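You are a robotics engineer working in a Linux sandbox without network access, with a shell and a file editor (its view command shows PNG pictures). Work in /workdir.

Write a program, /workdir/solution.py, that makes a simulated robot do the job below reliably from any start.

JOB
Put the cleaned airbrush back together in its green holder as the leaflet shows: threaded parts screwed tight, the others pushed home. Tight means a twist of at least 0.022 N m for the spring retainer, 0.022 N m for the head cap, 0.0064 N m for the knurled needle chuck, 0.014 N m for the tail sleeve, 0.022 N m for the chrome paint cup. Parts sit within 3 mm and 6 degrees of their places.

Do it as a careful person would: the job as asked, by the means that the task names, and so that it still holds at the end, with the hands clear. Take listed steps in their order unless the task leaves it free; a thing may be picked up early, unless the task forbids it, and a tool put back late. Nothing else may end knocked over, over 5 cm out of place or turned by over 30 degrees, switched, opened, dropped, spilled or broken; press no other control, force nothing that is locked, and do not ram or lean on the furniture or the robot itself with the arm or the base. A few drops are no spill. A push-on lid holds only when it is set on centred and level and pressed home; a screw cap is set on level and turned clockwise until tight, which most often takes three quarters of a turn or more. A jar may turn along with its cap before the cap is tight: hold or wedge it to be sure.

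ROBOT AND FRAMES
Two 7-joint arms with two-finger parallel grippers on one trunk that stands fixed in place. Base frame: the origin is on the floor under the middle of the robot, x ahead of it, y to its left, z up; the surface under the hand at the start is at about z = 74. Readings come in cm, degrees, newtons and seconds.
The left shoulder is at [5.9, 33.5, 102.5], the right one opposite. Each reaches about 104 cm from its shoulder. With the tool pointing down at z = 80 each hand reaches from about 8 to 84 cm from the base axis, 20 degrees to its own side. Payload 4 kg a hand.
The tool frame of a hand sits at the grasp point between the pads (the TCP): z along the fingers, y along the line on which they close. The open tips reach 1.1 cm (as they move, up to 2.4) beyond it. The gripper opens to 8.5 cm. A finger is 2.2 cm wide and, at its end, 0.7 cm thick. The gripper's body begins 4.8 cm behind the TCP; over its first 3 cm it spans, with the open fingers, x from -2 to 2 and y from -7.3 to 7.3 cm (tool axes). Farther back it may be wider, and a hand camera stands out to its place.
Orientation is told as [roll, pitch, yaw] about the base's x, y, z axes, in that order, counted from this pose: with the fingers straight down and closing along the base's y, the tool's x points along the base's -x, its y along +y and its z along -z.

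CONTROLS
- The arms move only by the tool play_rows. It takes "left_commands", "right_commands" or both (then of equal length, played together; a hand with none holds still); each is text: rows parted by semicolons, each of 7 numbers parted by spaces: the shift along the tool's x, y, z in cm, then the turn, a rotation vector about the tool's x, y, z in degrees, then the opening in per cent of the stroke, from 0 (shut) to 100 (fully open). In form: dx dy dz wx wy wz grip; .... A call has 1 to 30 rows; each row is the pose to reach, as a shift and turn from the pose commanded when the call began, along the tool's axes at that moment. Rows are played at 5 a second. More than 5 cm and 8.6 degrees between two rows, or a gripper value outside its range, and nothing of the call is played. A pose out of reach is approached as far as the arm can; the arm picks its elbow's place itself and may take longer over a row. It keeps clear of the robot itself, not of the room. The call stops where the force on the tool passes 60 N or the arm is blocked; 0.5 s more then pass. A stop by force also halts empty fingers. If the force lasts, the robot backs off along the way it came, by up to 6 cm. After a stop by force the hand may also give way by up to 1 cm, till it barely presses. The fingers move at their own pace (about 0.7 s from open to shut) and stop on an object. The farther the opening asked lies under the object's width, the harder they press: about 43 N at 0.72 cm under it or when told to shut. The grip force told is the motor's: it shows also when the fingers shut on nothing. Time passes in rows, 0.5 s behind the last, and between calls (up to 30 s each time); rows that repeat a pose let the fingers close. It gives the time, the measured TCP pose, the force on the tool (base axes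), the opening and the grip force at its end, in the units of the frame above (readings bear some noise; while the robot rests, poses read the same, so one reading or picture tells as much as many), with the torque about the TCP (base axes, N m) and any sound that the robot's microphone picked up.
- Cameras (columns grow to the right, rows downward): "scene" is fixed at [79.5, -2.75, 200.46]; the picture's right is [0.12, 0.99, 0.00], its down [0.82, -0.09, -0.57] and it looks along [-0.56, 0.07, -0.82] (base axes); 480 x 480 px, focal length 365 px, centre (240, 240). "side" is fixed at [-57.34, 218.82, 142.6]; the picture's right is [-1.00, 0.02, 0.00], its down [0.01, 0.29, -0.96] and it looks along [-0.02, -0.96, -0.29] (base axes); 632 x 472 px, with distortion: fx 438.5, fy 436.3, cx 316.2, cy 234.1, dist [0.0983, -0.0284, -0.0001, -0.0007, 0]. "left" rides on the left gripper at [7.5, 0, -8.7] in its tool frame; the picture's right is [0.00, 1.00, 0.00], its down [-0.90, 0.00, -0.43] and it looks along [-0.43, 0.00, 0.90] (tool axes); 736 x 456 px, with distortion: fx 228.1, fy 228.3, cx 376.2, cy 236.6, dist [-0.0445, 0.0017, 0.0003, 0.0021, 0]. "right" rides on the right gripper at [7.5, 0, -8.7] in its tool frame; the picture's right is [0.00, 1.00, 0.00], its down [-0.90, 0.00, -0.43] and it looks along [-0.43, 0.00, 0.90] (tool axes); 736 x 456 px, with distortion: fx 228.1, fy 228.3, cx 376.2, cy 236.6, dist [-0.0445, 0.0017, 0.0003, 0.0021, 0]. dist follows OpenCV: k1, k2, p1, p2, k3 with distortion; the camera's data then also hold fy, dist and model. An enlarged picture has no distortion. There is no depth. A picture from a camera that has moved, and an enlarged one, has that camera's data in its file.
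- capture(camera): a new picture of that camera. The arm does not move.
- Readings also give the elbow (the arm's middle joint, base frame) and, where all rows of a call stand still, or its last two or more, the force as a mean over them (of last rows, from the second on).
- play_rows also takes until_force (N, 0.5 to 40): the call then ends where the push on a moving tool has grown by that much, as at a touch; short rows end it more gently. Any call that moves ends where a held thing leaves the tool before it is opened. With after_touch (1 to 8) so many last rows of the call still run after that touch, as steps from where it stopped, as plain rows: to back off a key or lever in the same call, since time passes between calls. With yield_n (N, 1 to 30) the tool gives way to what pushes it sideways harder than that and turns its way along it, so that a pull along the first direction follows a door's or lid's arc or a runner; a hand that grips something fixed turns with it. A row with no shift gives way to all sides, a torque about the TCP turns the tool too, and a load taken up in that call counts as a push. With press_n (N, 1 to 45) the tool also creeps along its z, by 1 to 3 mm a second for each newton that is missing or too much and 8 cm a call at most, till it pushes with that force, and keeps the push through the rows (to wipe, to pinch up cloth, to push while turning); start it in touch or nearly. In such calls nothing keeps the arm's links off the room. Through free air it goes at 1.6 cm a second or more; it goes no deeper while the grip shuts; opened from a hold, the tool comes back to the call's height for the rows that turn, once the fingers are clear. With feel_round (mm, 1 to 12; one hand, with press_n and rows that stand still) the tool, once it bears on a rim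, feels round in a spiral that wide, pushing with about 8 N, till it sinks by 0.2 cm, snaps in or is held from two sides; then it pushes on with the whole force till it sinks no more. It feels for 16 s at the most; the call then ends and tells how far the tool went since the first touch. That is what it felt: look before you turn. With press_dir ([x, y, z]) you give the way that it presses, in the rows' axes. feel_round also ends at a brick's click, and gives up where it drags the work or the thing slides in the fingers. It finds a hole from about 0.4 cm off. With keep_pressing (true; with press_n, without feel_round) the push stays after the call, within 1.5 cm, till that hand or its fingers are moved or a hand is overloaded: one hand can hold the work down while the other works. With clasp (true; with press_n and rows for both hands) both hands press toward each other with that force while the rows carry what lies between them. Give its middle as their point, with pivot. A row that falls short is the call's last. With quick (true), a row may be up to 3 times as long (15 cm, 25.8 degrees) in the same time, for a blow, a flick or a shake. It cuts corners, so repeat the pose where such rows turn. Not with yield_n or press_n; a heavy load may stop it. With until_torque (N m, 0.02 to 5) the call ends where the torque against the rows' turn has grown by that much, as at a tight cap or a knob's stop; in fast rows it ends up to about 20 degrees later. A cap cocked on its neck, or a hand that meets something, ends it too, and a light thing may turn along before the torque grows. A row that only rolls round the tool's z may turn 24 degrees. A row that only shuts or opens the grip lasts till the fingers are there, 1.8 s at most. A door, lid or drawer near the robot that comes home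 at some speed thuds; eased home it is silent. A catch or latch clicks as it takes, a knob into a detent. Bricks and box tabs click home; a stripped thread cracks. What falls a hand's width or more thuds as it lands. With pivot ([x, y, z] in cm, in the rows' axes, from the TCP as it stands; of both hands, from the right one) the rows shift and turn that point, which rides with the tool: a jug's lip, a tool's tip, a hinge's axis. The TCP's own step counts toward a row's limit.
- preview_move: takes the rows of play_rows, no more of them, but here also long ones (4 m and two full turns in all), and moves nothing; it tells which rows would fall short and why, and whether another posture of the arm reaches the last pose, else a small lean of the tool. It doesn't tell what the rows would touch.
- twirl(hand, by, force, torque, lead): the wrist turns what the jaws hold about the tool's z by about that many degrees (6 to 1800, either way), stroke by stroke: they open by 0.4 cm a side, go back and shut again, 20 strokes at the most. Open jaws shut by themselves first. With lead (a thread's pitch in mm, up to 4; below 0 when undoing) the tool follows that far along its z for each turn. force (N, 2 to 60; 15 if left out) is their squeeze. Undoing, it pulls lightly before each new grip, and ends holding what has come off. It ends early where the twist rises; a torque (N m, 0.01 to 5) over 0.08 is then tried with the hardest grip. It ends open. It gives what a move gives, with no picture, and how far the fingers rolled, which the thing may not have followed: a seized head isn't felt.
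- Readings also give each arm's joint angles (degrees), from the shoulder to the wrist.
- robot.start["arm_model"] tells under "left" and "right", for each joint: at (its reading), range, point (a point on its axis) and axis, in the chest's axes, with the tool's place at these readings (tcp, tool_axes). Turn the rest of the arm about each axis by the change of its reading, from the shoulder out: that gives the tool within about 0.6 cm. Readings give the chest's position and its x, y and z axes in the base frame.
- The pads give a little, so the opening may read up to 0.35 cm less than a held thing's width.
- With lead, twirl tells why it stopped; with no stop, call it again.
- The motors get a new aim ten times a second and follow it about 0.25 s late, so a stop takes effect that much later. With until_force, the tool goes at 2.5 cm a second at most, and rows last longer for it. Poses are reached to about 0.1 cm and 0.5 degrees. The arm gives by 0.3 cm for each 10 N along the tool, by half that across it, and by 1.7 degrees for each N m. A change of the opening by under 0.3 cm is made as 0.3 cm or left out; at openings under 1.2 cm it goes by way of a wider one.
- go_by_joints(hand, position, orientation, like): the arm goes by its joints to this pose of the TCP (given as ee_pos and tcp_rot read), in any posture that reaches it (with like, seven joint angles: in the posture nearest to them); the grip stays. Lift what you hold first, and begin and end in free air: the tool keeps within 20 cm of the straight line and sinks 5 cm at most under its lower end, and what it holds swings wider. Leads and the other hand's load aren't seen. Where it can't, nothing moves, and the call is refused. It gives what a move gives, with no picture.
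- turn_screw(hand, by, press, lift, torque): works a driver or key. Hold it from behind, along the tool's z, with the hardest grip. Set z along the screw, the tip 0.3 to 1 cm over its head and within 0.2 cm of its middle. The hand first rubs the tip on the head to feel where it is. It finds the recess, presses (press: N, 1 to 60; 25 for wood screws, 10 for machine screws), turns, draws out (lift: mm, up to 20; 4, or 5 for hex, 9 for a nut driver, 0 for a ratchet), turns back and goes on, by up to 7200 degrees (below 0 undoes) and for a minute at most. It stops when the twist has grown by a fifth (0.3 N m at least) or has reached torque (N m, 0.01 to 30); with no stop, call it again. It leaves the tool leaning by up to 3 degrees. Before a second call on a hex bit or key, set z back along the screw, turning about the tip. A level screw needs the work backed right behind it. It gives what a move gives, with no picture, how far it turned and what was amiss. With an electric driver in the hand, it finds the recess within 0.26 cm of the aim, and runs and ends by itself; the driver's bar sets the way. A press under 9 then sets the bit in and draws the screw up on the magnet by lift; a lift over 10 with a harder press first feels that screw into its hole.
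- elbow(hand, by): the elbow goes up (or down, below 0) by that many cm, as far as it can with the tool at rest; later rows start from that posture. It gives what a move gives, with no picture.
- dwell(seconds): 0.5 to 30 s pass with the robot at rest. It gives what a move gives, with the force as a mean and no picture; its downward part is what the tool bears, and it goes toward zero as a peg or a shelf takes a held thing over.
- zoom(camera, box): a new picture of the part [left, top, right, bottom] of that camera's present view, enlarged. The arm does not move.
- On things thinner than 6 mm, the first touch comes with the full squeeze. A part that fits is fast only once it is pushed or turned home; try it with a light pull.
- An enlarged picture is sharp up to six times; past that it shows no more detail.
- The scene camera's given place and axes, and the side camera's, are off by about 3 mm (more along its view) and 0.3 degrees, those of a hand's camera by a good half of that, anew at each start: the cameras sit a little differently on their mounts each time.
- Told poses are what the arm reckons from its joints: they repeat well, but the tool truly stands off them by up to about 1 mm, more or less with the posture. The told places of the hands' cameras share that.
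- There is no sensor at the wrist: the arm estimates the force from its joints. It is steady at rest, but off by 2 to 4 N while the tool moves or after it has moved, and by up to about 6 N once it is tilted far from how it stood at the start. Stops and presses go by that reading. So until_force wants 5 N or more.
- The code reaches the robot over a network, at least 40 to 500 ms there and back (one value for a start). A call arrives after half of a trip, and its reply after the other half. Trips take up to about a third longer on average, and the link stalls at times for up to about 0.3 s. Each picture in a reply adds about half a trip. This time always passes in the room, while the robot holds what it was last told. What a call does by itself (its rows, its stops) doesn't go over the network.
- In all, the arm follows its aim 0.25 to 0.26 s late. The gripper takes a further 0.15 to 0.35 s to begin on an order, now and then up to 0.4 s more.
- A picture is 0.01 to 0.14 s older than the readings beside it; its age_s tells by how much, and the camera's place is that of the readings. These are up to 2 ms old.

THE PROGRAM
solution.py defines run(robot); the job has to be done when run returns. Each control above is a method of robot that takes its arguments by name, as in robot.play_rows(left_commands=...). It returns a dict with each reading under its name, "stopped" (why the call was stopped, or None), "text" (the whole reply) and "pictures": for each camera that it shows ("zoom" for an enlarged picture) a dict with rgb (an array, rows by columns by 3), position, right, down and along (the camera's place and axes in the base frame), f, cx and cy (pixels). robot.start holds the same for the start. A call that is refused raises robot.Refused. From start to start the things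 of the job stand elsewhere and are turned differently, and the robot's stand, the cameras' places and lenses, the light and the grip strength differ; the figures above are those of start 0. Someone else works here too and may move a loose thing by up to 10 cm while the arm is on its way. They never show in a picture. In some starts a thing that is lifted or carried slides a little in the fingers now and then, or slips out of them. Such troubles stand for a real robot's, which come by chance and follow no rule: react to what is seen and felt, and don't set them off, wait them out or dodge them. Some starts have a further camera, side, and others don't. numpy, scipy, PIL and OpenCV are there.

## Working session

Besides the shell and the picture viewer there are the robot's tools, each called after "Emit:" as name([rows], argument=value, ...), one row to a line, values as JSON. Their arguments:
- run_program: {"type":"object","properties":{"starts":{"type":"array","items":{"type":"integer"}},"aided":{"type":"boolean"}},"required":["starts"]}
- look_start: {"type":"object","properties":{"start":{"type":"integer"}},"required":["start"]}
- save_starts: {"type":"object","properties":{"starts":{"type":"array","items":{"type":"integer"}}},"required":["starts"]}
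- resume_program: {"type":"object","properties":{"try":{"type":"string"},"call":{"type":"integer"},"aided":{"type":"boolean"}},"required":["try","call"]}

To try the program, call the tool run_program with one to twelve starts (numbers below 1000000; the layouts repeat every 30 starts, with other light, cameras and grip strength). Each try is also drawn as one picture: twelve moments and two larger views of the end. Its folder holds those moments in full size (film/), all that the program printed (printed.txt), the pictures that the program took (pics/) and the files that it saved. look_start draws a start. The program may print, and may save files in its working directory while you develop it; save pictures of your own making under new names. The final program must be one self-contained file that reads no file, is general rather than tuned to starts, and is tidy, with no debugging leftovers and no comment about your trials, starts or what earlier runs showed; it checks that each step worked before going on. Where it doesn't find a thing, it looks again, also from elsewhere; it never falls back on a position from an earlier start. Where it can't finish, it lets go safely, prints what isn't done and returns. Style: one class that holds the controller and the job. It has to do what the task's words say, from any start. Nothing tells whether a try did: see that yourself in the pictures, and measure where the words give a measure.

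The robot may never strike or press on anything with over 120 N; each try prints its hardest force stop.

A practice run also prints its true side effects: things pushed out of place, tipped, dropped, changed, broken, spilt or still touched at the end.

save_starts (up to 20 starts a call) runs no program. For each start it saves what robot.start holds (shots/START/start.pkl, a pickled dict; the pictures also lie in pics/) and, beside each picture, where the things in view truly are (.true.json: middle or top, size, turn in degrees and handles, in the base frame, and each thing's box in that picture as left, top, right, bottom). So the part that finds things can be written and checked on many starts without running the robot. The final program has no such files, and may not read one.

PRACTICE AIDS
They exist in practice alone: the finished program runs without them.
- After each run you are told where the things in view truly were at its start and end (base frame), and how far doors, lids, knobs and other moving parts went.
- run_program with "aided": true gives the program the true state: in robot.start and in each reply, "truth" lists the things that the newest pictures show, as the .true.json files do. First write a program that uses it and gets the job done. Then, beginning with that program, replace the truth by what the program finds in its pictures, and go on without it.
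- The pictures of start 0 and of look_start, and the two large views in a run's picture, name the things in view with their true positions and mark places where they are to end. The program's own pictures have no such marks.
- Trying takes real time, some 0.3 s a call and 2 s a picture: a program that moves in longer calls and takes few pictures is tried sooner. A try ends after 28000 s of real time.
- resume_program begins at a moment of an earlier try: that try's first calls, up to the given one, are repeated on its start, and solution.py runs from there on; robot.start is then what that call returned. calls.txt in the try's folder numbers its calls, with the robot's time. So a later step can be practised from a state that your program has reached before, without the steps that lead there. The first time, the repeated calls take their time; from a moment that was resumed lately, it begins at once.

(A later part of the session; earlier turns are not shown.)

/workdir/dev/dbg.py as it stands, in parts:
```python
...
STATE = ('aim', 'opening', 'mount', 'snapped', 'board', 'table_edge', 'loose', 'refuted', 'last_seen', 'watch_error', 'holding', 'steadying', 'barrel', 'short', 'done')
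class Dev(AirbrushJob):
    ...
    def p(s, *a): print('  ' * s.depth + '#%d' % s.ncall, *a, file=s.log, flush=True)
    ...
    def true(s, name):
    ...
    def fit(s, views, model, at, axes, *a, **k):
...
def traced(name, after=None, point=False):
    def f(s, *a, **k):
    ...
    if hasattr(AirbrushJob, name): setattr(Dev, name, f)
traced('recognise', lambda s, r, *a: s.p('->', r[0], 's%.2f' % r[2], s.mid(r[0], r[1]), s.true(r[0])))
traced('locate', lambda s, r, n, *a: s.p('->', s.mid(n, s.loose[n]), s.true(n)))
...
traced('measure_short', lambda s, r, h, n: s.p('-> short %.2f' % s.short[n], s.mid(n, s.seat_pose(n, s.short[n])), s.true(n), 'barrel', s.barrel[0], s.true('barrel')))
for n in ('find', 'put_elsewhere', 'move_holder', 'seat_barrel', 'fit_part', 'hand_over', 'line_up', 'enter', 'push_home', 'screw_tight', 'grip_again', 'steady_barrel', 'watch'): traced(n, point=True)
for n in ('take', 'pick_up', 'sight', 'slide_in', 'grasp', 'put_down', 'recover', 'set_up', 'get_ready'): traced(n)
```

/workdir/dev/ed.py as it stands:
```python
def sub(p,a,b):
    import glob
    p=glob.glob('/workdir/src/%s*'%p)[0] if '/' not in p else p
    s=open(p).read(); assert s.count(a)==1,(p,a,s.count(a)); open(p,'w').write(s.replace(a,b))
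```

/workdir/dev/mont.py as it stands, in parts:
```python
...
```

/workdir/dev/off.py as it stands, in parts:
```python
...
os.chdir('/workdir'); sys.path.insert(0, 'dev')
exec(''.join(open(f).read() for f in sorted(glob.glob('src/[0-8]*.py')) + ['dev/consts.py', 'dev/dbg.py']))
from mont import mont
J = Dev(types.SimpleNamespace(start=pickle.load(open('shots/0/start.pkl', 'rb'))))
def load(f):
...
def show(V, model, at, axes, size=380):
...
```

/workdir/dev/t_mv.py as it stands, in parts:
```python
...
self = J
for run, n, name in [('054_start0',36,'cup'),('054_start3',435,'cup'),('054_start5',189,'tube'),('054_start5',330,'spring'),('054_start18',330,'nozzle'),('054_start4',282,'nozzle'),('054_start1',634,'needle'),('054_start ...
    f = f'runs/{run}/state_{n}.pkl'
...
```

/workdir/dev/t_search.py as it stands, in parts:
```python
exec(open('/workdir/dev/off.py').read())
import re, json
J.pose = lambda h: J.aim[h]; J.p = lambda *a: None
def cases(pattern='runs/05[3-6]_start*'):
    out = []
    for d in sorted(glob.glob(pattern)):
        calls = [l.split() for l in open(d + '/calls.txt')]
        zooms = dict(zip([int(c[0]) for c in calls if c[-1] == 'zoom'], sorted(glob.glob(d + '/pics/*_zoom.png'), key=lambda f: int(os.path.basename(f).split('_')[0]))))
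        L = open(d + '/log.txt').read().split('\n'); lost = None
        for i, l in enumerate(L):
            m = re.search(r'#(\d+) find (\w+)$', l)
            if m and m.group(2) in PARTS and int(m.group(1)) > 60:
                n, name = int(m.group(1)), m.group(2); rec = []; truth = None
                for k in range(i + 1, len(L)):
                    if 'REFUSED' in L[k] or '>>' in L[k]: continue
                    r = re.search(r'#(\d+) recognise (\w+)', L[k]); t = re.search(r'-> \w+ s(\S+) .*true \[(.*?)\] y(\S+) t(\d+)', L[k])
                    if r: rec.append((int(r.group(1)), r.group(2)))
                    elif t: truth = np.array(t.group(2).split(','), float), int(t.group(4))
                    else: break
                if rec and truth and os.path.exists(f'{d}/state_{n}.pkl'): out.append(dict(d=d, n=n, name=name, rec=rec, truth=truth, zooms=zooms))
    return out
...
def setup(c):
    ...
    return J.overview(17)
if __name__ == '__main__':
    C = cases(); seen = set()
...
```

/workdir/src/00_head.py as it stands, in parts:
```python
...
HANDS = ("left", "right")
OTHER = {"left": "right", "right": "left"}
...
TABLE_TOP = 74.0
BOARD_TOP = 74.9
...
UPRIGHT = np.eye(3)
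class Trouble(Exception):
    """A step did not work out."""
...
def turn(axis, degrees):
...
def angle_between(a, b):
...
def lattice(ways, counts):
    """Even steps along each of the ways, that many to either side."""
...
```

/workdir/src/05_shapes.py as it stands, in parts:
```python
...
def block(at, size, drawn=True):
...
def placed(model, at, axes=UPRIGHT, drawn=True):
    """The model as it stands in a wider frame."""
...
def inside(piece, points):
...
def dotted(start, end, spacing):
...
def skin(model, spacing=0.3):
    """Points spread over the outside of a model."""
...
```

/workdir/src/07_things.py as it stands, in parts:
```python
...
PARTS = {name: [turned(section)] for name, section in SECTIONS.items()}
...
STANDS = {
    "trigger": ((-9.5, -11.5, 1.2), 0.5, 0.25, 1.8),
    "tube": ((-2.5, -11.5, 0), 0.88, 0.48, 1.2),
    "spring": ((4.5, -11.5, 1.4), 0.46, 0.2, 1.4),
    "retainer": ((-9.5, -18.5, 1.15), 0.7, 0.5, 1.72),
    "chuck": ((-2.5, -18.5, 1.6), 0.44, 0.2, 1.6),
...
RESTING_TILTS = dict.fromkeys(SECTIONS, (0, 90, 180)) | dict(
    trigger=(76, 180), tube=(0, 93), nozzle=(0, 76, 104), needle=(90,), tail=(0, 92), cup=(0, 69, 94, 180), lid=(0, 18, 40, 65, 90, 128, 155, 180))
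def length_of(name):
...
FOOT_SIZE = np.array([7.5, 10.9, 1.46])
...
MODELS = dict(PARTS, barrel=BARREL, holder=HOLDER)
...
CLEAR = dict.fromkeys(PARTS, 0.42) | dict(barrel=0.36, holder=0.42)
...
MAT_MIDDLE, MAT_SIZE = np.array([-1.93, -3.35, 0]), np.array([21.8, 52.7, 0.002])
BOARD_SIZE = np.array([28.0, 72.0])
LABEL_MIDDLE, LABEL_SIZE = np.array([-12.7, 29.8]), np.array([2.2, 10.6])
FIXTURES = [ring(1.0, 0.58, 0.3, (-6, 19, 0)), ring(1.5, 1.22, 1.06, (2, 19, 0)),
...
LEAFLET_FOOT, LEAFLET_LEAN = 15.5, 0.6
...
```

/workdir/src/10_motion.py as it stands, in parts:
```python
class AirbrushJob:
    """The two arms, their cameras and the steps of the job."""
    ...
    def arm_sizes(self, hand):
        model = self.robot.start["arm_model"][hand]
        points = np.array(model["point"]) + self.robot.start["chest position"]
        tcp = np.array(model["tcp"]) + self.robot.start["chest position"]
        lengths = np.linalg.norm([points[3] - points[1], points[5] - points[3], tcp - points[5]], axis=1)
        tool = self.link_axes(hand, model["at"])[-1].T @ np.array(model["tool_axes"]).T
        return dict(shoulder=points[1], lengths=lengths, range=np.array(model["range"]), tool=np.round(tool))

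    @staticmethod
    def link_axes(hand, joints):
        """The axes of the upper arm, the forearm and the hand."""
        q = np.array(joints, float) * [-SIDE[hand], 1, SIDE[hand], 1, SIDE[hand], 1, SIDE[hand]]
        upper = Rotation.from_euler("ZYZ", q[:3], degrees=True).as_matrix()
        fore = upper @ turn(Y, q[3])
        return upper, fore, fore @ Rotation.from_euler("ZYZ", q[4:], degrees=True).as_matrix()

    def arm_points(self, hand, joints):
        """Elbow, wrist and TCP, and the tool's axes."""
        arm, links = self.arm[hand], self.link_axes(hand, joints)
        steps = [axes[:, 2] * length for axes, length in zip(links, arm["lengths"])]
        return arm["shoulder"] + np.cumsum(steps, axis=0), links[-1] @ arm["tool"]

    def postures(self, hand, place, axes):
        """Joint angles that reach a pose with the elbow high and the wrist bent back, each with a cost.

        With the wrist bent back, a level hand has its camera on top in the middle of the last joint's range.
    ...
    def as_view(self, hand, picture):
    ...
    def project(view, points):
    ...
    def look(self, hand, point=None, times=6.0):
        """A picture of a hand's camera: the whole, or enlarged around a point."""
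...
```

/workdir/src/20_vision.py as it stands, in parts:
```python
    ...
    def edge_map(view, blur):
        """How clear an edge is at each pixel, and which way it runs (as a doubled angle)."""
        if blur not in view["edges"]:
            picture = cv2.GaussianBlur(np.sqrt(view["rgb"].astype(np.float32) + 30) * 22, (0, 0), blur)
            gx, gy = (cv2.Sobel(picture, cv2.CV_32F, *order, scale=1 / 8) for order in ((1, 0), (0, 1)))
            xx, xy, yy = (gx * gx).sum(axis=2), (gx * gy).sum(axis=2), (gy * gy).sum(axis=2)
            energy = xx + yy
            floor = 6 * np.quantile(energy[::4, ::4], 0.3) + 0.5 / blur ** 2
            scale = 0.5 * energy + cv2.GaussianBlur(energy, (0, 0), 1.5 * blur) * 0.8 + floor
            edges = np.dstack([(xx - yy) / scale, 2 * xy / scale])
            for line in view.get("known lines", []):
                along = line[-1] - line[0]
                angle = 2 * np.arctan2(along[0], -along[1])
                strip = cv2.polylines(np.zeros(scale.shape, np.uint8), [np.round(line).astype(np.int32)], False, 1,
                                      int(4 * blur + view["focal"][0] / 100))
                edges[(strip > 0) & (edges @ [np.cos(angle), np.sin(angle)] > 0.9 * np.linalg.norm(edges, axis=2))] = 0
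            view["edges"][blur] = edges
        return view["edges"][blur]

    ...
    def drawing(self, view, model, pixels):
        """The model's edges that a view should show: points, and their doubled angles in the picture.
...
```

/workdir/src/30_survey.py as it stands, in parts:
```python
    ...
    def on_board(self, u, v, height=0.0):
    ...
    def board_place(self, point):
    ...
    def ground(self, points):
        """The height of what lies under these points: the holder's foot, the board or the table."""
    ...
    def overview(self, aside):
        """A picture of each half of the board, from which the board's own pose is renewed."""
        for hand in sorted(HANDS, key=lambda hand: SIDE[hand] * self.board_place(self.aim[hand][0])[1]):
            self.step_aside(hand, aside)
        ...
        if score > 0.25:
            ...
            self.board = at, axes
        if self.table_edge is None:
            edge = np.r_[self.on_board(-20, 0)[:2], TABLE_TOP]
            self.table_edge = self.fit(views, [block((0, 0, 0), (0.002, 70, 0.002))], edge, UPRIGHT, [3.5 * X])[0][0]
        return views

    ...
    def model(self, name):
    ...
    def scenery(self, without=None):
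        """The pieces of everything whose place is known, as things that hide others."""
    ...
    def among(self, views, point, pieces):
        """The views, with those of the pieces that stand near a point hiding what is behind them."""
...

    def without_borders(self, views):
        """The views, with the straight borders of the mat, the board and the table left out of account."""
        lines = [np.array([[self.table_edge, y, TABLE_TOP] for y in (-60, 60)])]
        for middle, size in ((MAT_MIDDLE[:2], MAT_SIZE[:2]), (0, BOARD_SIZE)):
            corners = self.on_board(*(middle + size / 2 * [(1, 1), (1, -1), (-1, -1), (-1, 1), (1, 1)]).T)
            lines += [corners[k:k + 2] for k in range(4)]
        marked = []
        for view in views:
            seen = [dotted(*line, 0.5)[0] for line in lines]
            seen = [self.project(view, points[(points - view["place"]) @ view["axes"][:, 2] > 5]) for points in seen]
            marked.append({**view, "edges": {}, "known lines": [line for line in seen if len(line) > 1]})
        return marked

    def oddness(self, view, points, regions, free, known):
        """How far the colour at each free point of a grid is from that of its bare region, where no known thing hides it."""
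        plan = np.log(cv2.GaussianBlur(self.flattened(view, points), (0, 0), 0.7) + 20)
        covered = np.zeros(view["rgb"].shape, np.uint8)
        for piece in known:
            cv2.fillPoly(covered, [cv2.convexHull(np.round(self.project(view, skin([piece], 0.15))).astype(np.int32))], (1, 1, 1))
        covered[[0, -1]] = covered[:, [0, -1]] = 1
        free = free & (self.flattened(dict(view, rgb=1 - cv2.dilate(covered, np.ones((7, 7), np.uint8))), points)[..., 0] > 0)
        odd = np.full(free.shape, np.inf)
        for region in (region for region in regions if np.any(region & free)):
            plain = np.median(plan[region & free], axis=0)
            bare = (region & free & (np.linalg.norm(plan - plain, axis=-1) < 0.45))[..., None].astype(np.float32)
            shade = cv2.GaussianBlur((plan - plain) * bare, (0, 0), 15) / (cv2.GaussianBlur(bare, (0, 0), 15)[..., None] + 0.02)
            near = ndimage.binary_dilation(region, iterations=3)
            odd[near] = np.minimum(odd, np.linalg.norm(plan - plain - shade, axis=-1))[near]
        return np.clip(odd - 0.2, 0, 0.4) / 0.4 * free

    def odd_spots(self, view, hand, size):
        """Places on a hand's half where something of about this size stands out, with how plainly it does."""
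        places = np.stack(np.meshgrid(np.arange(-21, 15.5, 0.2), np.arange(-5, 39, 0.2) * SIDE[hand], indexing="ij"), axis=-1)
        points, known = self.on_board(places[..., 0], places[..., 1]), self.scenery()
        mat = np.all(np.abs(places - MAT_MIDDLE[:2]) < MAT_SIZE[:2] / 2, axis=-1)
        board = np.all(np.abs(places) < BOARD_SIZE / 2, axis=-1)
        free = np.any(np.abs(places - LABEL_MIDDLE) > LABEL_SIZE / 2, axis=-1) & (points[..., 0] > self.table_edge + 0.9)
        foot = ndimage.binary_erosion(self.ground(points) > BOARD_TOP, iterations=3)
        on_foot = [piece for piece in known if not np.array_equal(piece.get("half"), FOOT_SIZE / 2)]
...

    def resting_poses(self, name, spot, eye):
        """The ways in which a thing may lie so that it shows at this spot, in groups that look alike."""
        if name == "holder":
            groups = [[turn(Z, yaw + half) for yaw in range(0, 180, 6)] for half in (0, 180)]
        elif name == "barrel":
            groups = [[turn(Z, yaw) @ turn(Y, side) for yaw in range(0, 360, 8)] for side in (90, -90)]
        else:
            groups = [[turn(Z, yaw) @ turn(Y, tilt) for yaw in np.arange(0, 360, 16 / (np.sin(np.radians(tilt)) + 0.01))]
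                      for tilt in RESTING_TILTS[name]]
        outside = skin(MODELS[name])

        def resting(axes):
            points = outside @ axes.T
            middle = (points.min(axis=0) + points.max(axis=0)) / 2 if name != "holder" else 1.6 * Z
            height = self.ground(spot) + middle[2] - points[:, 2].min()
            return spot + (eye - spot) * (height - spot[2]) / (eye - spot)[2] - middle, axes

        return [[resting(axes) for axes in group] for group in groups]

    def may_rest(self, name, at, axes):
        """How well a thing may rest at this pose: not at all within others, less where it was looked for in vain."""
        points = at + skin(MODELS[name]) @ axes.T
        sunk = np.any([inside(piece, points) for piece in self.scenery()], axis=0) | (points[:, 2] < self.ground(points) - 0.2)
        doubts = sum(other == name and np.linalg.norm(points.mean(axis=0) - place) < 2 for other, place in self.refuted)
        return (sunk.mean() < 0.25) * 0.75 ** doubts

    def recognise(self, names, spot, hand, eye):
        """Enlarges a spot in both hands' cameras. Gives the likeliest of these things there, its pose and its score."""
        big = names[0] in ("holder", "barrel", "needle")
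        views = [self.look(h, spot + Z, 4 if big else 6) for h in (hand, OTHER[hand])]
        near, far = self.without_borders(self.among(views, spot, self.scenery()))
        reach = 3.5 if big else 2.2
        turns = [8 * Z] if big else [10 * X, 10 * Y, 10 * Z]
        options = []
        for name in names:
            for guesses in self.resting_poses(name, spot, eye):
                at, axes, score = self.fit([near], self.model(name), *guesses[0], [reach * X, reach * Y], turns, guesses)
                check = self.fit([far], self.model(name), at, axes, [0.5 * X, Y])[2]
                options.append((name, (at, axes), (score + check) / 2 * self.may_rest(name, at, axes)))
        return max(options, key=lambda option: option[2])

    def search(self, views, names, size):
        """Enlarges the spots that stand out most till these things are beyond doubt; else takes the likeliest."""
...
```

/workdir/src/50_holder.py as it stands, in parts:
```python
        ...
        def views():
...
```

View /workdir/v/a.png

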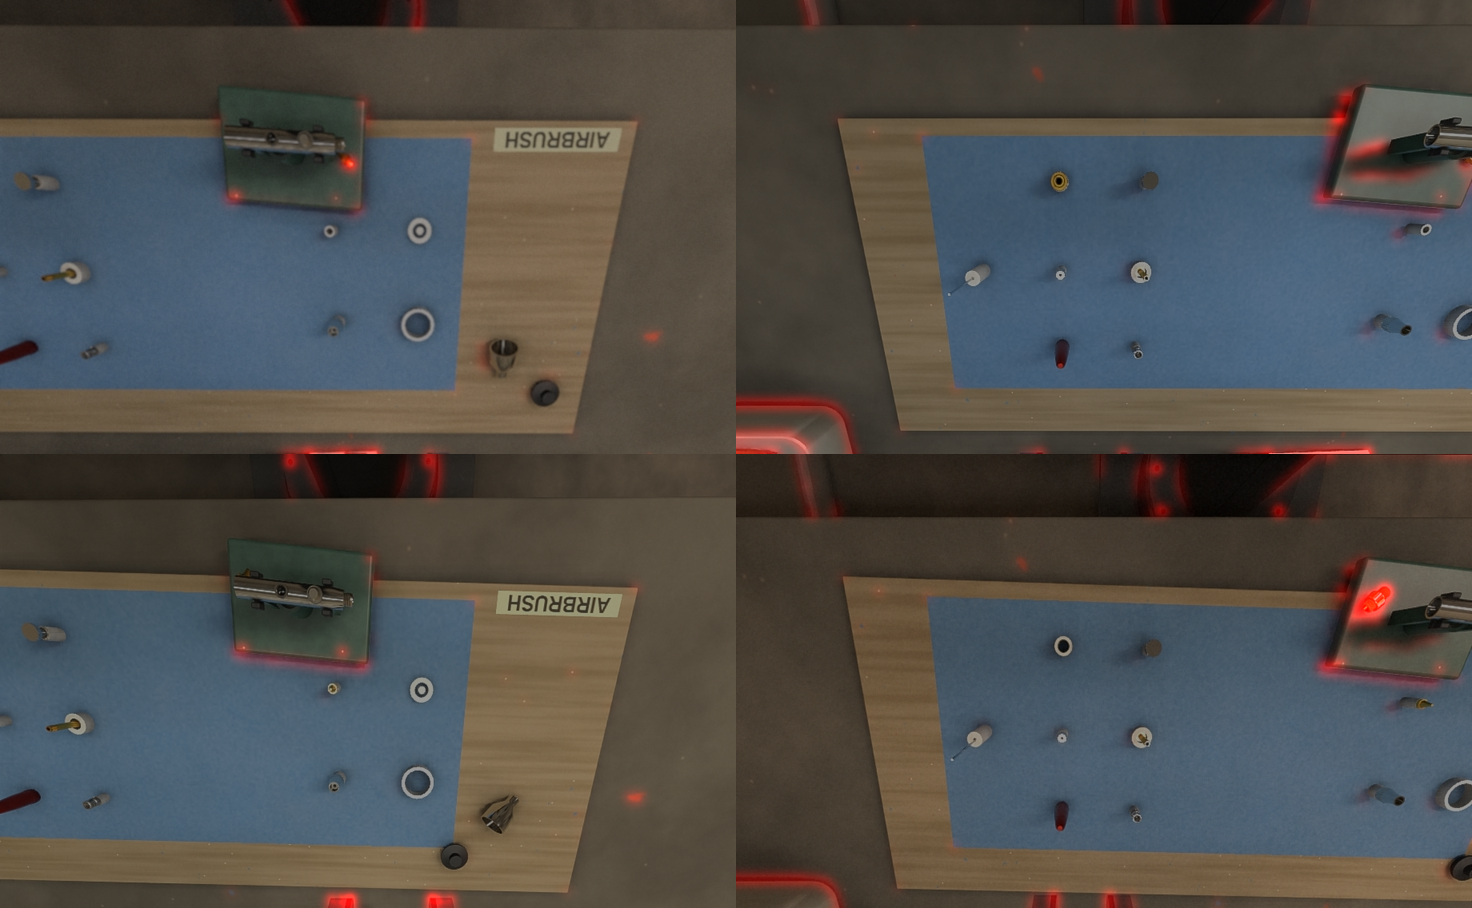

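```bash
cd /workdir; cp -r src /tmp/src_before_search; cat > /tmp/ed4.py <<'EOF'
exec(open('dev/ed.py').read())
sub('20_', '''    @staticmethod
    def edge_map(view, blur):
        """How clear an edge is at each pixel, and which way it runs (as a doubled angle)."""
        if blur not in view["edges"]:
            picture = cv2.GaussianBlur(np.sqrt(view["rgb"].astype(np.float32) + 30) * 22, (0, 0), blur)
            gx, gy = (cv2.Sobel(picture, cv2.CV_32F, *order, scale=1 / 8) for order in ((1, 0), (0, 1)))
''', '''    @staticmethod
    def slopes(view, blur):
        picture = cv2.GaussianBlur(np.sqrt(view["rgb"].astype(np.float32) + 30) * 22, (0, 0), blur)
        return [cv2.Sobel(picture, cv2.CV_32F, *order, scale=1 / 8) for order in ((1, 0), (0, 1))]

    def edge_map(self, view, blur):
        """How clear an edge is at each pixel, and which way it runs (as a doubled angle)."""
        if blur not in view["edges"]:
            gx, gy = self.slopes(view, blur)
''')
sub('20_', '''            for line in view.get("known lines", []):
''', '''            for line, width in view.get("known lines", []):
''')
sub('20_', '''                strip = cv2.polylines(np.zeros(scale.shape, np.uint8), [np.round(line).astype(np.int32)], False, 1,
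                                      int(4 * blur + view["focal"][0] / 100))
''', '''                strip = cv2.polylines(np.zeros(scale.shape, np.uint8), [np.round(line).astype(np.int32)], False, 1, int(4 * blur + width))
''')
old = open('src/30_survey.py').read()
a = old.index('    def without_borders(self'); b = old.index('    def resting_poses(self')
new = '''    def without_borders(self, views):
        """The views, with the straight borders of the table, the board, the mat and the holder's foot left out of account."""
        lines = [(np.array([[self.table_edge, y, TABLE_TOP] for y in (-60, 60)]), 0.4)]
        plates = [(self.board, MAT_MIDDLE, MAT_SIZE[:2], 0.4), (self.board, 0, BOARD_SIZE, 0.4)]
        if "holder" in self.loose:
            plates += [(self.loose["holder"], level * FOOT_SIZE * Z, FOOT_SIZE[:2], 0.7) for level in (0, 1)]
        for (at, axes), middle, size, width in plates:
            corners = at + (middle + size / 2 * [(1, 1), (1, -1), (-1, -1), (-1, 1), (1, 1)] @ np.eye(2, 3)) @ axes.T
            lines += [(corners[k:k + 2], width) for k in range(4)]
        marked = []
        for view in views:
            known = []
            for line, width in lines:
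                points = dotted(*line, 0.5)[0]
                depths = (points - view["place"]) @ view["axes"][:, 2]
                if np.sum(depths > 5) > 1:
                    known.append((self.project(view, points[depths > 5]), width * view["focal"][0] / np.median(depths[depths > 5])))
            marked.append({**view, "edges": {}, "known lines": known})
        return marked

    def odd_spots(self, view, size):
        """Places where sharp edges that no known thing explains crowd together over about this size, with how plainly they do."""
        known = [piece for piece in self.scenery() if not np.array_equal(piece.get("half"), FOOT_SIZE / 2)]
        covered = np.zeros(view["rgb"].shape[:2], np.uint8)
        for piece in known + placed([LABEL], *self.board):
            cv2.fillPoly(covered, [cv2.convexHull(np.round(self.project(view, skin([piece], 0.15))).astype(np.int32))], 1)
        rays = np.dstack([*(np.indices(covered.shape)[::-1].T - view["centre"]).T / view["focal"][0], np.ones(covered.shape)]) @ view["axes"].T
        points = view["place"] + rays * (BOARD_TOP - view["place"][2]) / rays[..., 2:]
        u, v, _ = np.moveaxis(self.board_place(points), -1, 0)
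        free = (points[..., 0] > self.table_edge) & (u < LEAFLET_FOOT - 1) & (np.abs(v) < 42) & (cv2.dilate(covered, np.ones((9, 9))) == 0)
        sharp = np.clip(np.linalg.norm(self.slopes(view, 1.0), axis=(0, 3)) / 8 - 1, 0, 1)
        edges = self.edge_map(self.without_borders([view])[0], 1.0) * (sharp * free)[..., None]
        crowd = cv2.GaussianBlur(np.dstack([np.linalg.norm(edges, axis=2), edges]), (0, 0), 2.5 + 2.2 * size)
        strength = crowd[..., 0] - 0.7 * np.linalg.norm(crowd[..., 1:], axis=2)
        peaks = (strength == ndimage.maximum_filter(strength, int(12 * size) + 7)) & (strength > 0.01)
        return [(strength[k], points[k]) for k in map(tuple, np.argwhere(peaks))]

'''
open('src/30_survey.py', 'w').write(old[:a] + new + old[b:])
sub('07_', '''LABEL_MIDDLE, LABEL_SIZE = np.array([-12.7, 29.8]), np.array([2.2, 10.6])''', '''LABEL = block((-12.7, 29.8, 0), (2.2, 10.6, 0.002))''')
EOF
python3 /tmp/ed4.py; grep -n "LABEL" src/*.py | cut -c1-120
cat > /tmp/s4.py <<'EOF'
exec(open('/workdir/dev/t_search.py').read().split("if __name__")[0])
# first searches of each start
out = []; seen = set()
for d in sorted(glob.glob('runs/05[3-6]_start*'))[::-1]:
    k = d.split('start')[1]
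    if (k, d[5:8] > '054') in seen: continue
    L = open(d + '/log.txt').read()
    m = re.search(r'#(\d+) find (.*holder.*)', L); r = re.search(r'#(\d+) recognise', L)
    if not m or not os.path.exists(f'{d}/state_{m.group(1)}.pkl'): continue
    seen.add((k, d[5:8] > '054'))
    calls = [l.split() for l in open(d + '/calls.txt')]
    zooms = dict(zip([int(c[0]) for c in calls if c[-1] == 'zoom'], sorted(glob.glob(d + '/pics/*_zoom.png'))))
    c = dict(d=d, n=int(m.group(1)), name='holder', rec=[(int(r.group(1)), 0)], zooms=zooms); views = setup(c)
    if views[0]['focal'][0] > 500: print('bad', d); continue
    T = {}
    for x in re.finditer(r'-> (holder|barrel|cup|lid) s(\S+) \[(.*?)\] t(\S+) h(\S+) true \[(.*?)\] y(\S+) t(\d+)', L[:L.index('seat_barrel') if 'seat_barrel' in L else None]):
        if x.group(1) not in T or float(x.group(2)) > T[x.group(1)][0]: T[x.group(1)] = float(x.group(2)), np.array(x.group(3).split(), float), float(x.group(4)), float(x.group(5))
    out.append(dict(c, T=T, views=[dict(v, edges={}) for v in views], state={k: getattr(J, k) for k in STATE if hasattr(J, k)} | dict(aim=dict(J.aim))))
pickle.dump(out, open('/tmp/first.pkl', 'wb')); print(len(out), sorted(int(s[0]) for s in seen))
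EOF
time python3 /tmp/s4.py
```

```text
src/07_things.py:116:LABEL = block((-12.7, 29.8, 0), (2.2, 10.6, 0.002))
src/30_survey.py:143:        for piece in known + placed([LABEL], *self.board):
23 [0, 0, 1, 1, 2, 3, 3, 4, 4, 5, 5, 7, 7, 10, 10, 12, 12, 13, 13, 16, 16, 18, 18]
real	0m25.313s
user	0m49.869s
sys	0m0.273s
```

```bash
cd /workdir; cat > /tmp/s5.py <<'EOF'
exec(open('/workdir/dev/off.py').read())
J.pose = lambda h: J.aim[h]; J.p = lambda *a: None; J.width = lambda h: 2.0
for c in pickle.load(open('/tmp/first.pkl', 'rb')):
    J.__dict__.update(c['state']); T = c['T']; row = [c['d'][5:].replace('_start', ':')]
    for name, size in (('holder', HS := float(sys.argv[1])), ('barrel', float(sys.argv[2])), ('cup', 2.5), ('lid', 2.5)):
        if name not in T: continue
        sc, mid, t, h = T[name]
        S = sorted((s + (v['place'],) for v in c['views'] for s in J.odd_spots(v, size)), key=lambda s: -s[0])
        hgt = {'holder': 1.6, 'barrel': 0.65}.get(name, 1.1)
        D = [np.abs((p + (e - p) * hgt / (e - p)[2] - mid)[:2]).max() for _, p, e in S]
        k = next((k for k, d in enumerate(D) if d < (3.5 if name in ('holder', 'barrel') else 2.2)), -1)
        row.append('%s r%d %.2f d%.1f' % (name[:3], k, S[k][0], D[k]))
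        if name == 'holder': ax = turn(Z, h - 90)
        elif name == 'barrel': ax = turn(Z, h - 90) @ turn(Y, 90)
        else: ax = turn(Z, h) @ turn(Y, t)
        o = skin(MODELS[name]); J.loose[name] = mid - ax @ (o.min(0) + o.max(0)) / 2, ax
        if name == 'barrel': 
            ax2 = turn(Z, h - 90) @ turn(Y, -90); J.loose['trigger'] = J.loose['trigger']
    print(*row, sep=' | ')
EOF
python3 /tmp/s5.py 11 3
```

```text
056:7 | hol r1 0.17 d2.8 | bar r0 0.42 d1.1 | cup r0 0.36 d1.5 | lid r0 0.31 d1.0
056:5 | hol r1 0.17 d2.0 | bar r0 0.43 d1.4 | cup r0 0.36 d1.1 | lid r0 0.22 d0.5
056:4 | hol r0 0.19 d2.0 | bar r0 0.40 d1.0 | cup r0 0.38 d0.9 | lid r0 0.21 d0.7
056:3 | hol r0 0.20 d0.5 | bar r0 0.43 d0.8 | cup r1 0.29 d1.5 | lid r0 0.31 d0.1
056:2 | hol r1 0.19 d0.8 | bar r0 0.42 d0.8 | cup r1 0.37 d1.4 | lid r0 0.38 d0.9
056:18 | hol r1 0.18 d2.0 | bar r0 0.42 d0.8 | cup r0 0.34 d1.4 | lid r-1 0.01 d14.6
056:16 | hol r1 0.18 d1.2 | bar r0 0.42 d0.9 | cup r1 0.32 d1.3 | lid r0 0.36 d1.2
056:13 | hol r1 0.17 d2.8 | bar r1 0.41 d1.0 | cup r0 0.43 d0.8 | lid r0 0.34 d0.9
056:12 | hol r1 0.16 d2.8 | bar r0 0.46 d0.6 | cup r7 0.09 d0.9 | lid r2 0.32 d2.0
056:10 | hol r1 0.19 d2.3 | bar r0 0.42 d1.3 | cup r0 0.38 d1.1 | lid r0 0.18 d0.9
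056:1 | hol r1 0.19 d1.7 | bar r0 0.41 d0.9 | cup r0 0.39 d1.8 | lid r0 0.29 d1.0
056:0 | hol r1 0.18 d1.8 | bar r0 0.43 d1.0 | cup r0 0.28 d0.7 | lid r0 0.15 d1.2
054:5 | hol r1 0.17 d2.0 | bar r0 0.41 d1.2 | cup r0 0.36 d1.1 | lid r0 0.23 d0.6
054:4 | hol r0 0.19 d1.6 | bar r0 0.39 d1.3 | cup r0 0.40 d0.9 | lid r0 0.21 d0.7
054:3 | hol r0 0.19 d0.9 | bar r0 0.39 d1.0 | cup r1 0.28 d1.5 | lid r0 0.28 d0.2
054:18 | hol r1 0.18 d2.2 | bar r0 0.43 d0.6 | cup r1 0.33 d1.2 | lid r0 0.34 d1.1
054:16 | hol r1 0.18 d1.2 | bar r0 0.40 d1.0 | cup r1 0.32 d1.0 | lid r0 0.37 d1.3
054:13 | hol r1 0.17 d2.8 | bar r0 0.46 d1.0 | cup r0 0.44 d0.6 | lid r0 0.35 d1.0
054:12 | hol r1 0.16 d2.7 | bar r0 0.45 d1.0 | cup r1 0.32 d1.4 | lid r0 0.32 d2.1
054:10 | hol r0 0.19 d2.4 | bar r0 0.42 d1.0 | cup r0 0.37 d1.1 | lid r0 0.18 d1.0
054:1 | hol r1 0.20 d1.2 | bar r0 0.44 d1.3 | cup r0 0.42 d2.2 | lid r0 0.31 d1.3
054:0 | hol r1 0.18 d1.6 | bar r0 0.41 d1.2 | cup r5 0.06 d2.1 | lid r3 0.15 d1.3
053:7 | hol r1 0.17 d2.9 | bar r0 0.42 d1.1 | cup r0 0.37 d1.5 | lid r0 0.30 d1.0
```

```bash
cd /workdir; cat > /tmp/ed5.py <<'EOF'
exec(open('dev/ed.py').read())
old = open('src/30_survey.py').read()
a = old.index('    def resting_poses(self')
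new = '''    def resting_poses(self, name, spot, eye):
        """The ways in which a thing may lie so that it shows at this spot, in groups that look alike."""
        if name == "holder":
            groups = [[turn(Z, yaw + half) for yaw in range(0, 180, 6)] for half in (0, 180)]
        elif name == "barrel":
            groups = [[turn(Z, yaw) @ turn(Y, side) for yaw in range(0, 360, 8)] for side in (90, -90)]
        else:
            step = min(16, 72 / length_of(name))
            groups = [[turn(Z, yaw) @ turn(Y, tilt) for yaw in np.arange(0, 360, step / (np.sin(np.radians(tilt)) + 0.01))]
                      for tilt in RESTING_TILTS[name]]
        outside = skin(MODELS[name])

        def resting(axes, ground):
            points = outside @ axes.T
            middle = (points.min(axis=0) + points.max(axis=0)) / 2 if name != "holder" else 1.6 * Z
            height = ground + middle[2] - points[:, 2].min()
            return spot + (eye - spot) * (height - spot[2]) / (eye - spot)[2] - middle, axes

        grounds = np.unique(self.ground(spot + lattice(0.8 * np.eye(2, 3), (1, 1))))
        return [[resting(axes, ground) for axes in group] for group in groups for ground in grounds]

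    def may_rest(self, name, at, axes):
        """Whether a thing may rest at this pose: on something, and not within or right beside another thing."""
        points = at + skin(MODELS[name]) @ axes.T
        heights = points[:, 2] - self.ground(points)
        sunk = np.any([inside(piece, points) for piece in self.scenery()], axis=0) | (heights < -0.2)
        others = [place + skin(MODELS[other]).mean(axis=0) @ turned_axes.T for other, (place, turned_axes) in self.loose.items()]
        return sunk.mean() < 0.25 and heights.min() < 0.5 and all(np.linalg.norm(points.mean(axis=0) - other) > 0.9 for other in others)

    def shown_share(self, view, model):
        """How much of a model a view shows past the things that hide it."""
        return len(self.drawing(view, model, 6)[0]) / max(1, len(self.drawing(dict(view, hiding=[]), model, 6)[0]))

    def recognise(self, names, spot, hand, eye):
        """Enlarges a spot in both hands' cameras. Gives what these things might be there: names, poses and scores."""
        big = names[0] in ("holder", "barrel", "needle")
        views = [self.look(h, spot + Z, 4 if big else 6) for h in (hand, OTHER[hand])]
        near, far = self.without_borders(self.among(views, spot, self.scenery()))
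        options = []
        for name in names:
            reach = 4.0 if name == "holder" else 1.6 + np.ptp(skin(MODELS[name]), axis=0).max() / 3
            turns = [8 * Z] if big else [10 * X, 10 * Y, 10 * Z]
            for guesses in self.resting_poses(name, spot, eye):
                at, axes, score = self.fit([near], self.model(name), *guesses[0], [reach * X, reach * Y], turns, guesses)
                if score > 0.8 * CLEAR[name] and self.may_rest(name, at, axes):
                    check = self.fit([far], self.model(name), at, axes, [0.5 * X, Y])[2]
                    shares = [self.shown_share(view, placed(self.model(name), at, axes)) for view in (near, far)]
                    options.append((name, (at, axes), np.dot([score, check], shares) / max(sum(shares), 1.4)))
        return options

    def back_on_stand(self, name):
        """The part as it would stand on its stand, with how well both hands' cameras show it there."""
        at = self.on_board(*STANDS[name][0])
        views = self.among([self.look(hand, at + Z * length_of(name) / 2) for hand in HANDS], at, self.scenery())
        return name, (at, UPRIGHT), np.mean([self.fit([view], PARTS[name], at, UPRIGHT, [0.4 * X, 0.4 * Y])[2] for view in views])

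    def search(self, views, names, size):
        """Enlarges the spots that stand out most, near where these things were last, till they are beyond doubt.

        Else it takes the likeliest. A place where a thing was looked for in vain counts for less.
        """
        tried, likeliest = [], {name: (0, None) for name in names}

        def consider(options):
            for name, pose, score in sorted(options, key=lambda option: -option[2])[:1]:
                middle = skin(placed(MODELS[name], *pose)).mean(axis=0)
                worth = score * 0.7 ** sum(other == name and np.linalg.norm(middle - place) < 3 for other, place in self.refuted)
                if score > CLEAR[name] and worth > likeliest[name][0]:
                    likeliest[name] = worth, pose
                    if worth > CLEAR[name] + 0.15:
                        self.loose[name] = pose

        def promise(spot):
            return spot[0] / (1 + min(np.linalg.norm((spot[1] - self.last_seen.get(name, spot[1]))[:2]) for name in wanted) ** 2 / 200)

        for name in names:
            if name in STANDS and np.linalg.norm((self.board_place(self.last_seen[name]) - STANDS[name][0])[:2]) < 5:
                consider([self.back_on_stand(name)])
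        while (wanted := [name for name in names if name not in self.loose]) and len(tried) < 7:
            spots = [(*spot, view["hand"], view["place"]) for view in views for spot in self.odd_spots(view, size)
                     if all(np.linalg.norm(spot[1] - other) > 1.5 for other in tried)]
            if not spots:
                break
            _, spot, hand, eye = max(spots, key=promise)
            tried.append(spot)
            consider(self.recognise(wanted, spot, hand, eye))
        self.loose.update({name: pose for name, (_, pose) in likeliest.items() if pose})

    def find(self, *names):
        """Looks all over the board for things whose place isn't known, from elsewhere too if need be."""
        for name in names:
            self.loose.pop(name, None)
        kinds = (["holder"], 11), (["barrel"], 4), (["needle"], 4), (["cup", "lid", "tail", "tube"], 3.5), (list(PARTS), 1.2)
        for aside in (17, 25, 9):
            views, wanted = self.overview(aside), [name for name in names if name not in self.loose]
            for kind, size in kinds:
                self.search(views, [name for name in kind if name in wanted], size)
                wanted = [name for name in wanted if name not in kind]
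            if all(name in self.loose for name in names):
                return
        raise Trouble("not to be found: " + ", ".join(name for name in names if name not in self.loose))
'''
open('src/30_survey.py', 'w').write(old[:a] + new)
sub('30_', '''        if self.table_edge is None:
''', '''        if "holder" in self.loose:
            at, axes, score = self.fit(views, self.model("holder"), *self.loose["holder"], [1.5 * X, 1.5 * Y], [8 * Z])
            if score > 0.3:
                self.loose["holder"] = at, axes
        if self.table_edge is None:
''')
sub('dev/dbg.py', '''traced('recognise', lambda s, r, *a: s.p('->', r[0], 's%.2f' % r[2], s.mid(r[0], r[1]), s.true(r[0])))''',
 '''traced('recognise', lambda s, R, *a: [s.p('->', r[0], 's%.2f' % r[2], s.mid(r[0], r[1]), s.true(r[0])) for r in sorted(R, key=lambda r: -r[2])[:1]] or s.p('-> none at', a[1], s.true(a[0][0])))
traced('back_on_stand', lambda s, r, *a: s.p('-> s%.2f' % r[2], s.true(r[0])))''')
EOF
python3 /tmp/ed5.py
cat > /tmp/s6.py <<'EOF'
exec(open('/workdir/dev/t_search.py').read().split("if __name__")[0])
C = pickle.load(open('/tmp/cases.pkl', 'rb')); part, parts = map(int, sys.argv[1:3]); J.width = lambda h: 2.0; J.step_aside = lambda *a: None
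for c in C[part::parts]:
    if c['name'] in ('cup', 'lid') and c['truth'][0][2] < 77 or '054_start18' in c['d']: continue
    J.__dict__.update(c['state']); name = c['name']; V = dict(zip(HANDS, c['views']))
    old = J.loose['holder']; at, axes, hs = J.fit(c['views'], J.model('holder'), *old, [1.5 * X, 1.5 * Y], [8 * Z]); J.loose['holder'] = at, axes
    size = 3.5 if name in ('cup', 'lid', 'tail', 'tube') else 1.2
    S = [(*s, v['hand'], v['place']) for v in c['views'] for s in J.odd_spots(v, size)]
    row = []; t0 = time.time(); nfalse = 0
    for n, hand in c['rec'][:8]:
        P = {hand: picture(c, n + 1, hand), OTHER[hand]: picture(c, n + 2, OTHER[hand])}
        J.look = lambda h, *a: J.as_view(h, P[h]); v = J.look(hand)
        r = v['axes'] @ np.r_[(np.array([368, 228]) - v['centre']) / v['focal'], 1]; p = v['place'] + r * (75.9 - v['place'][2]) / r[2]; p[2] = 74.9
        spot = min(S, key=lambda s: np.linalg.norm(s[1] - p) - 10 * s[0] + 3 * (s[2] != hand))
        if np.linalg.norm(spot[1] - p) > 3: spot = (0, p, hand, v['place'])
        isnear = np.linalg.norm((spot[1] - c['truth'][0])[:2]) < 3
        nfalse += not isnear
        if nfalse > 2 and not isnear: continue
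        R = AirbrushJob.recognise(J, [name], spot[1], spot[2], spot[3])
        if R:
            _, pose, sc = max(R, key=lambda r: r[2]); o = skin(MODELS[name]); m = pose[0] + pose[1] @ (o.min(0) + o.max(0)) / 2
            d = np.linalg.norm(m - c['truth'][0]); row.append(('TRUE %.2f d%.1f t%d/%d' % (sc, d, angle_between(pose[1][:, 2], Z), c['truth'][1])) if d < 1.3 else 'f %.2f(%d,%d)%s' % (sc, *J.board_place(m)[:2], '!' * isnear))
        else: row.append('-' + '!' * isnear)
        if row[-1][0] == 'T': break
    print(c['d'][5:].replace('_start', ':'), name, 'H%.2f' % hs, *row, '%.0fs' % (time.time() - t0), flush=True)
EOF
export OMP_NUM_THREADS=1 OPENBLAS_NUM_THREADS=1; (python3 /tmp/s6.py 0 2 > /tmp/o0.txt 2>&1 &  python3 /tmp/s6.py 1 2 > /tmp/o1.txt 2>&1; wait); cat /tmp/o0.txt /tmp/o1.txt | cut -c1-150
```

```text
Traceback (most recent call last):
  File "/tmp/s6.py", line 23, in <module>
    else: row.append('-' + '!' * isnear)
                           ~~~~^~~~~~~~
TypeError: can't multiply sequence by non-int of type 'numpy.bool'
Traceback (most recent call last):
  File "/tmp/s6.py", line 23, in <module>
    else: row.append('-' + '!' * isnear)
                           ~~~~^~~~~~~~
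TypeError: can't multiply sequence by non-int of type 'numpy.bool'
```

```bash
cd /workdir; grep -c "def back_on_stand" src/30_survey.py; sed -i 's/isnear = np.linalg.norm((spot\[1\] - c\[.truth.\]\[0\])\[:2\]) < 3/isnear = int(np.linalg.norm((spot[1] - c["truth"][0])[:2]) < 3)/' /tmp/s6.py; grep -n "isnear =" /tmp/s6.py
export OMP_NUM_THREADS=1 OPENBLAS_NUM_THREADS=1; (timeout 550 python3 /tmp/s6.py 0 2 > /tmp/o0.txt 2>&1 &  timeout 550 python3 /tmp/s6.py 1 2 > /tmp/o1.txt 2>&1; wait); cat /tmp/o0.txt /tmp/o1.txt | cut -c1-150
```

```text
1
16:        isnear = int(np.linalg.norm((spot[1] - c["truth"][0])[:2]) < 3)
053:1 tube H0.57 - 1s
054:0 nozzle H0.57 - - TRUE 0.56 d0.1 t104/105 3s
054:16 tail H0.52 TRUE 0.99 d0.1 t0/0 1s
054:4 nozzle H0.56 - - 2s
055:0 nozzle H0.57 - - 2s
055:0 tube H0.56 - - TRUE 0.76 d0.1 t92/93 2s
055:10 nozzle H0.56 - - TRUE 0.57 d0.2 t103/105 3s
055:13 nozzle H0.58 - - -! 3s
055:18 retainer H0.57 -! 1s
055:4 chuck H0.53 f 0.32(3,1) f 0.35(2,0) 2s
056:1 tube H0.57 TRUE 0.32 d1.3 t5/120 1s
056:13 tube H0.62 f 0.36(-11,5) - 2s
056:16 retainer H0.57 f 0.21(15,-19) f 0.21(17,-12) TRUE 0.28 d0.8 t161/90 4s
053:7 spring H0.56 - f 0.27(-7,3) 3s
054:10 cap H0.62 - TRUE 0.58 d0.4 t4/0 2s
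054:16 chuck H0.52 - f 0.28(-15,3) TRUE 0.80 d0.1 t5/0 2s
054:4 nozzle H0.57 - f 0.43(-9,-11) TRUE 0.35 d0.6 t10/105 3s
054:4 lid H0.52 TRUE 0.61 d0.2 t124/129 2s
055:0 spring H0.56 f 0.39(4,26) - TRUE 0.56 d0.0 t89/90 5s
055:1 tube H0.58 TRUE 0.79 d0.3 t92/93 1s
055:18 nozzle H0.59 - - 2s
055:4 nozzle H0.55 - - TRUE 0.52 d0.2 t88/90 3s
055:7 cap H0.58 - - TRUE 0.54 d0.1 t88/97 3s
056:1 chuck H0.56 f 0.35(-11,5) f 0.32(-12,2) 2s
056:13 chuck H0.58 f 0.24(-15,2) 1s
056:16 tail H0.51 TRUE 0.73 d0.0 t88/94 1s
```

```bash
cd /workdir; cat > /tmp/s7.py <<'EOF'
exec(open('/workdir/dev/t_search.py').read().split("if __name__")[0])
C = pickle.load(open('/tmp/cases.pkl', 'rb')); J.width = lambda h: 2.0; J.step_aside = lambda *a: None; ims = []
for c in C:
    if c['d'][5:] + ':' + c['name'] not in sys.argv[1:]: continue
    J.__dict__.update(c['state']); name = c['name']
    J.loose['holder'] = J.fit(c['views'], J.model('holder'), *J.loose['holder'], [1.5 * X, 1.5 * Y], [8 * Z])[:2]
    S = [(*s, v['hand'], v['place']) for v in c['views'] for s in J.odd_spots(v, 1.2)]
    spot = min(S, key=lambda s: np.linalg.norm(s[1] - c['truth'][0]) - 10 * s[0]); print(c['d'], name, c['truth'], spot[:3])
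    def off(r):
        v = J.as_view(r[1], picture(c, r[0] + 1, r[1])); return np.linalg.norm(J.project(v, c['truth'][0]) - [368, 228])
    n, hand = min(c['rec'][:8], key=off)
    P = {hand: picture(c, n + 1, hand), OTHER[hand]: picture(c, n + 2, OTHER[hand])}; J.look = lambda h, *a: J.as_view(h, P[h])
    near, far = J.without_borders(J.among([J.look(spot[2]), J.look(OTHER[spot[2]])], spot[1], J.scenery())); R = []
    for g in J.resting_poses(name, spot[1], spot[3]):
        at, axes, sc = J.fit([near], PARTS[name], *g[0], [2.1 * X, 2.1 * Y], [10 * X, 10 * Y, 10 * Z], g); a2, _, s2 = J.fit([far], PARTS[name], at, axes, [0.5 * X, Y])
        print('  ', J.mid(name, (at, axes)), '%.2f %.2f' % (sc, s2), J.may_rest(name, at, axes), ['%.1f' % J.shown_share(v, placed(PARTS[name], at, axes)) for v in (near, far)]); R.append((sc, at, axes, a2))
    sc, at, axes, a2 = max(R, key=lambda r: r[0]); ims.append(np.hstack(show([near], PARTS[name], at, axes, 300) + show([far], PARTS[name], a2, axes, 300)))
cv2.imwrite('v/a.png', np.vstack([np.hstack(ims[k:k + 2]) for k in range(0, len(ims) - 1, 2)]))
EOF
python3 /tmp/s7.py 055_start18:retainer 056_start16:retainer 055_start7:cap 054_start10:cap
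```

```text
runs/054_start10 cap (array([43.8, -1.6, 76. ]), 0) (np.float32(0.39565733), array([44.05, -0.79, 74.9 ]), 'right')
   [43.47 -1.84 76.05] t4.0 h75.7 0.60 0.54 True ['1.0', '1.0']
   [43.43 -2.33 75.56] t84.1 h304.2 0.43 0.40 True ['1.0', '1.0']
   [43.38 -2.13 76.05] t158.3 h252.9 0.36 0.31 True ['1.0', '1.0']
runs/055_start18 retainer (array([46.8, -1.7, 75.5]), 90) (np.float32(0.49364513), array([47.05, -1.71, 74.9 ]), 'right')
   [46.84 -2.59 75.7 ] t8.2 h240.2 0.47 0.20 True ['1.0', '1.0']
   [46.71 -1.71 75.56] t95.7 h269.6 0.66 0.45 True ['1.0', '1.0']
   [46.86 -2.59 75.7 ] t171.4 h56.8 0.46 0.18 True ['1.0', '1.0']
runs/055_start7 cap (array([31.3,  6.4, 75.5]), 97) (np.float32(0.34300733), array([31.  ,  7.31, 74.9 ]), 'left')
   [31.17  7.14 76.05] t6.9 h236.0 0.42 0.26 True ['1.0', '1.0']
   [31.21  6.35 75.56] t89.3 h267.8 0.56 0.50 True ['1.0', '0.9']
   [31.25  7.06 76.05] t172.3 h168.0 0.35 0.31 True ['1.0', '1.0']
runs/056_start16 retainer (array([27.8, -4.6, 77.1]), 90) (np.float32(0.36308163), array([28.31, -4.07, 74.9 ]), 'right')
   [28.   -4.93 77.16] t5.8 h149.3 0.35 0.21 True ['1.0', '0.7']
   [27.83 -4.53 77.02] t93.8 h314.6 0.53 0.08 True ['1.0', '0.7']
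   [27.83 -4.6  77.16] t147.9 h344.7 0.36 0.14 True ['1.0', '0.8']
```

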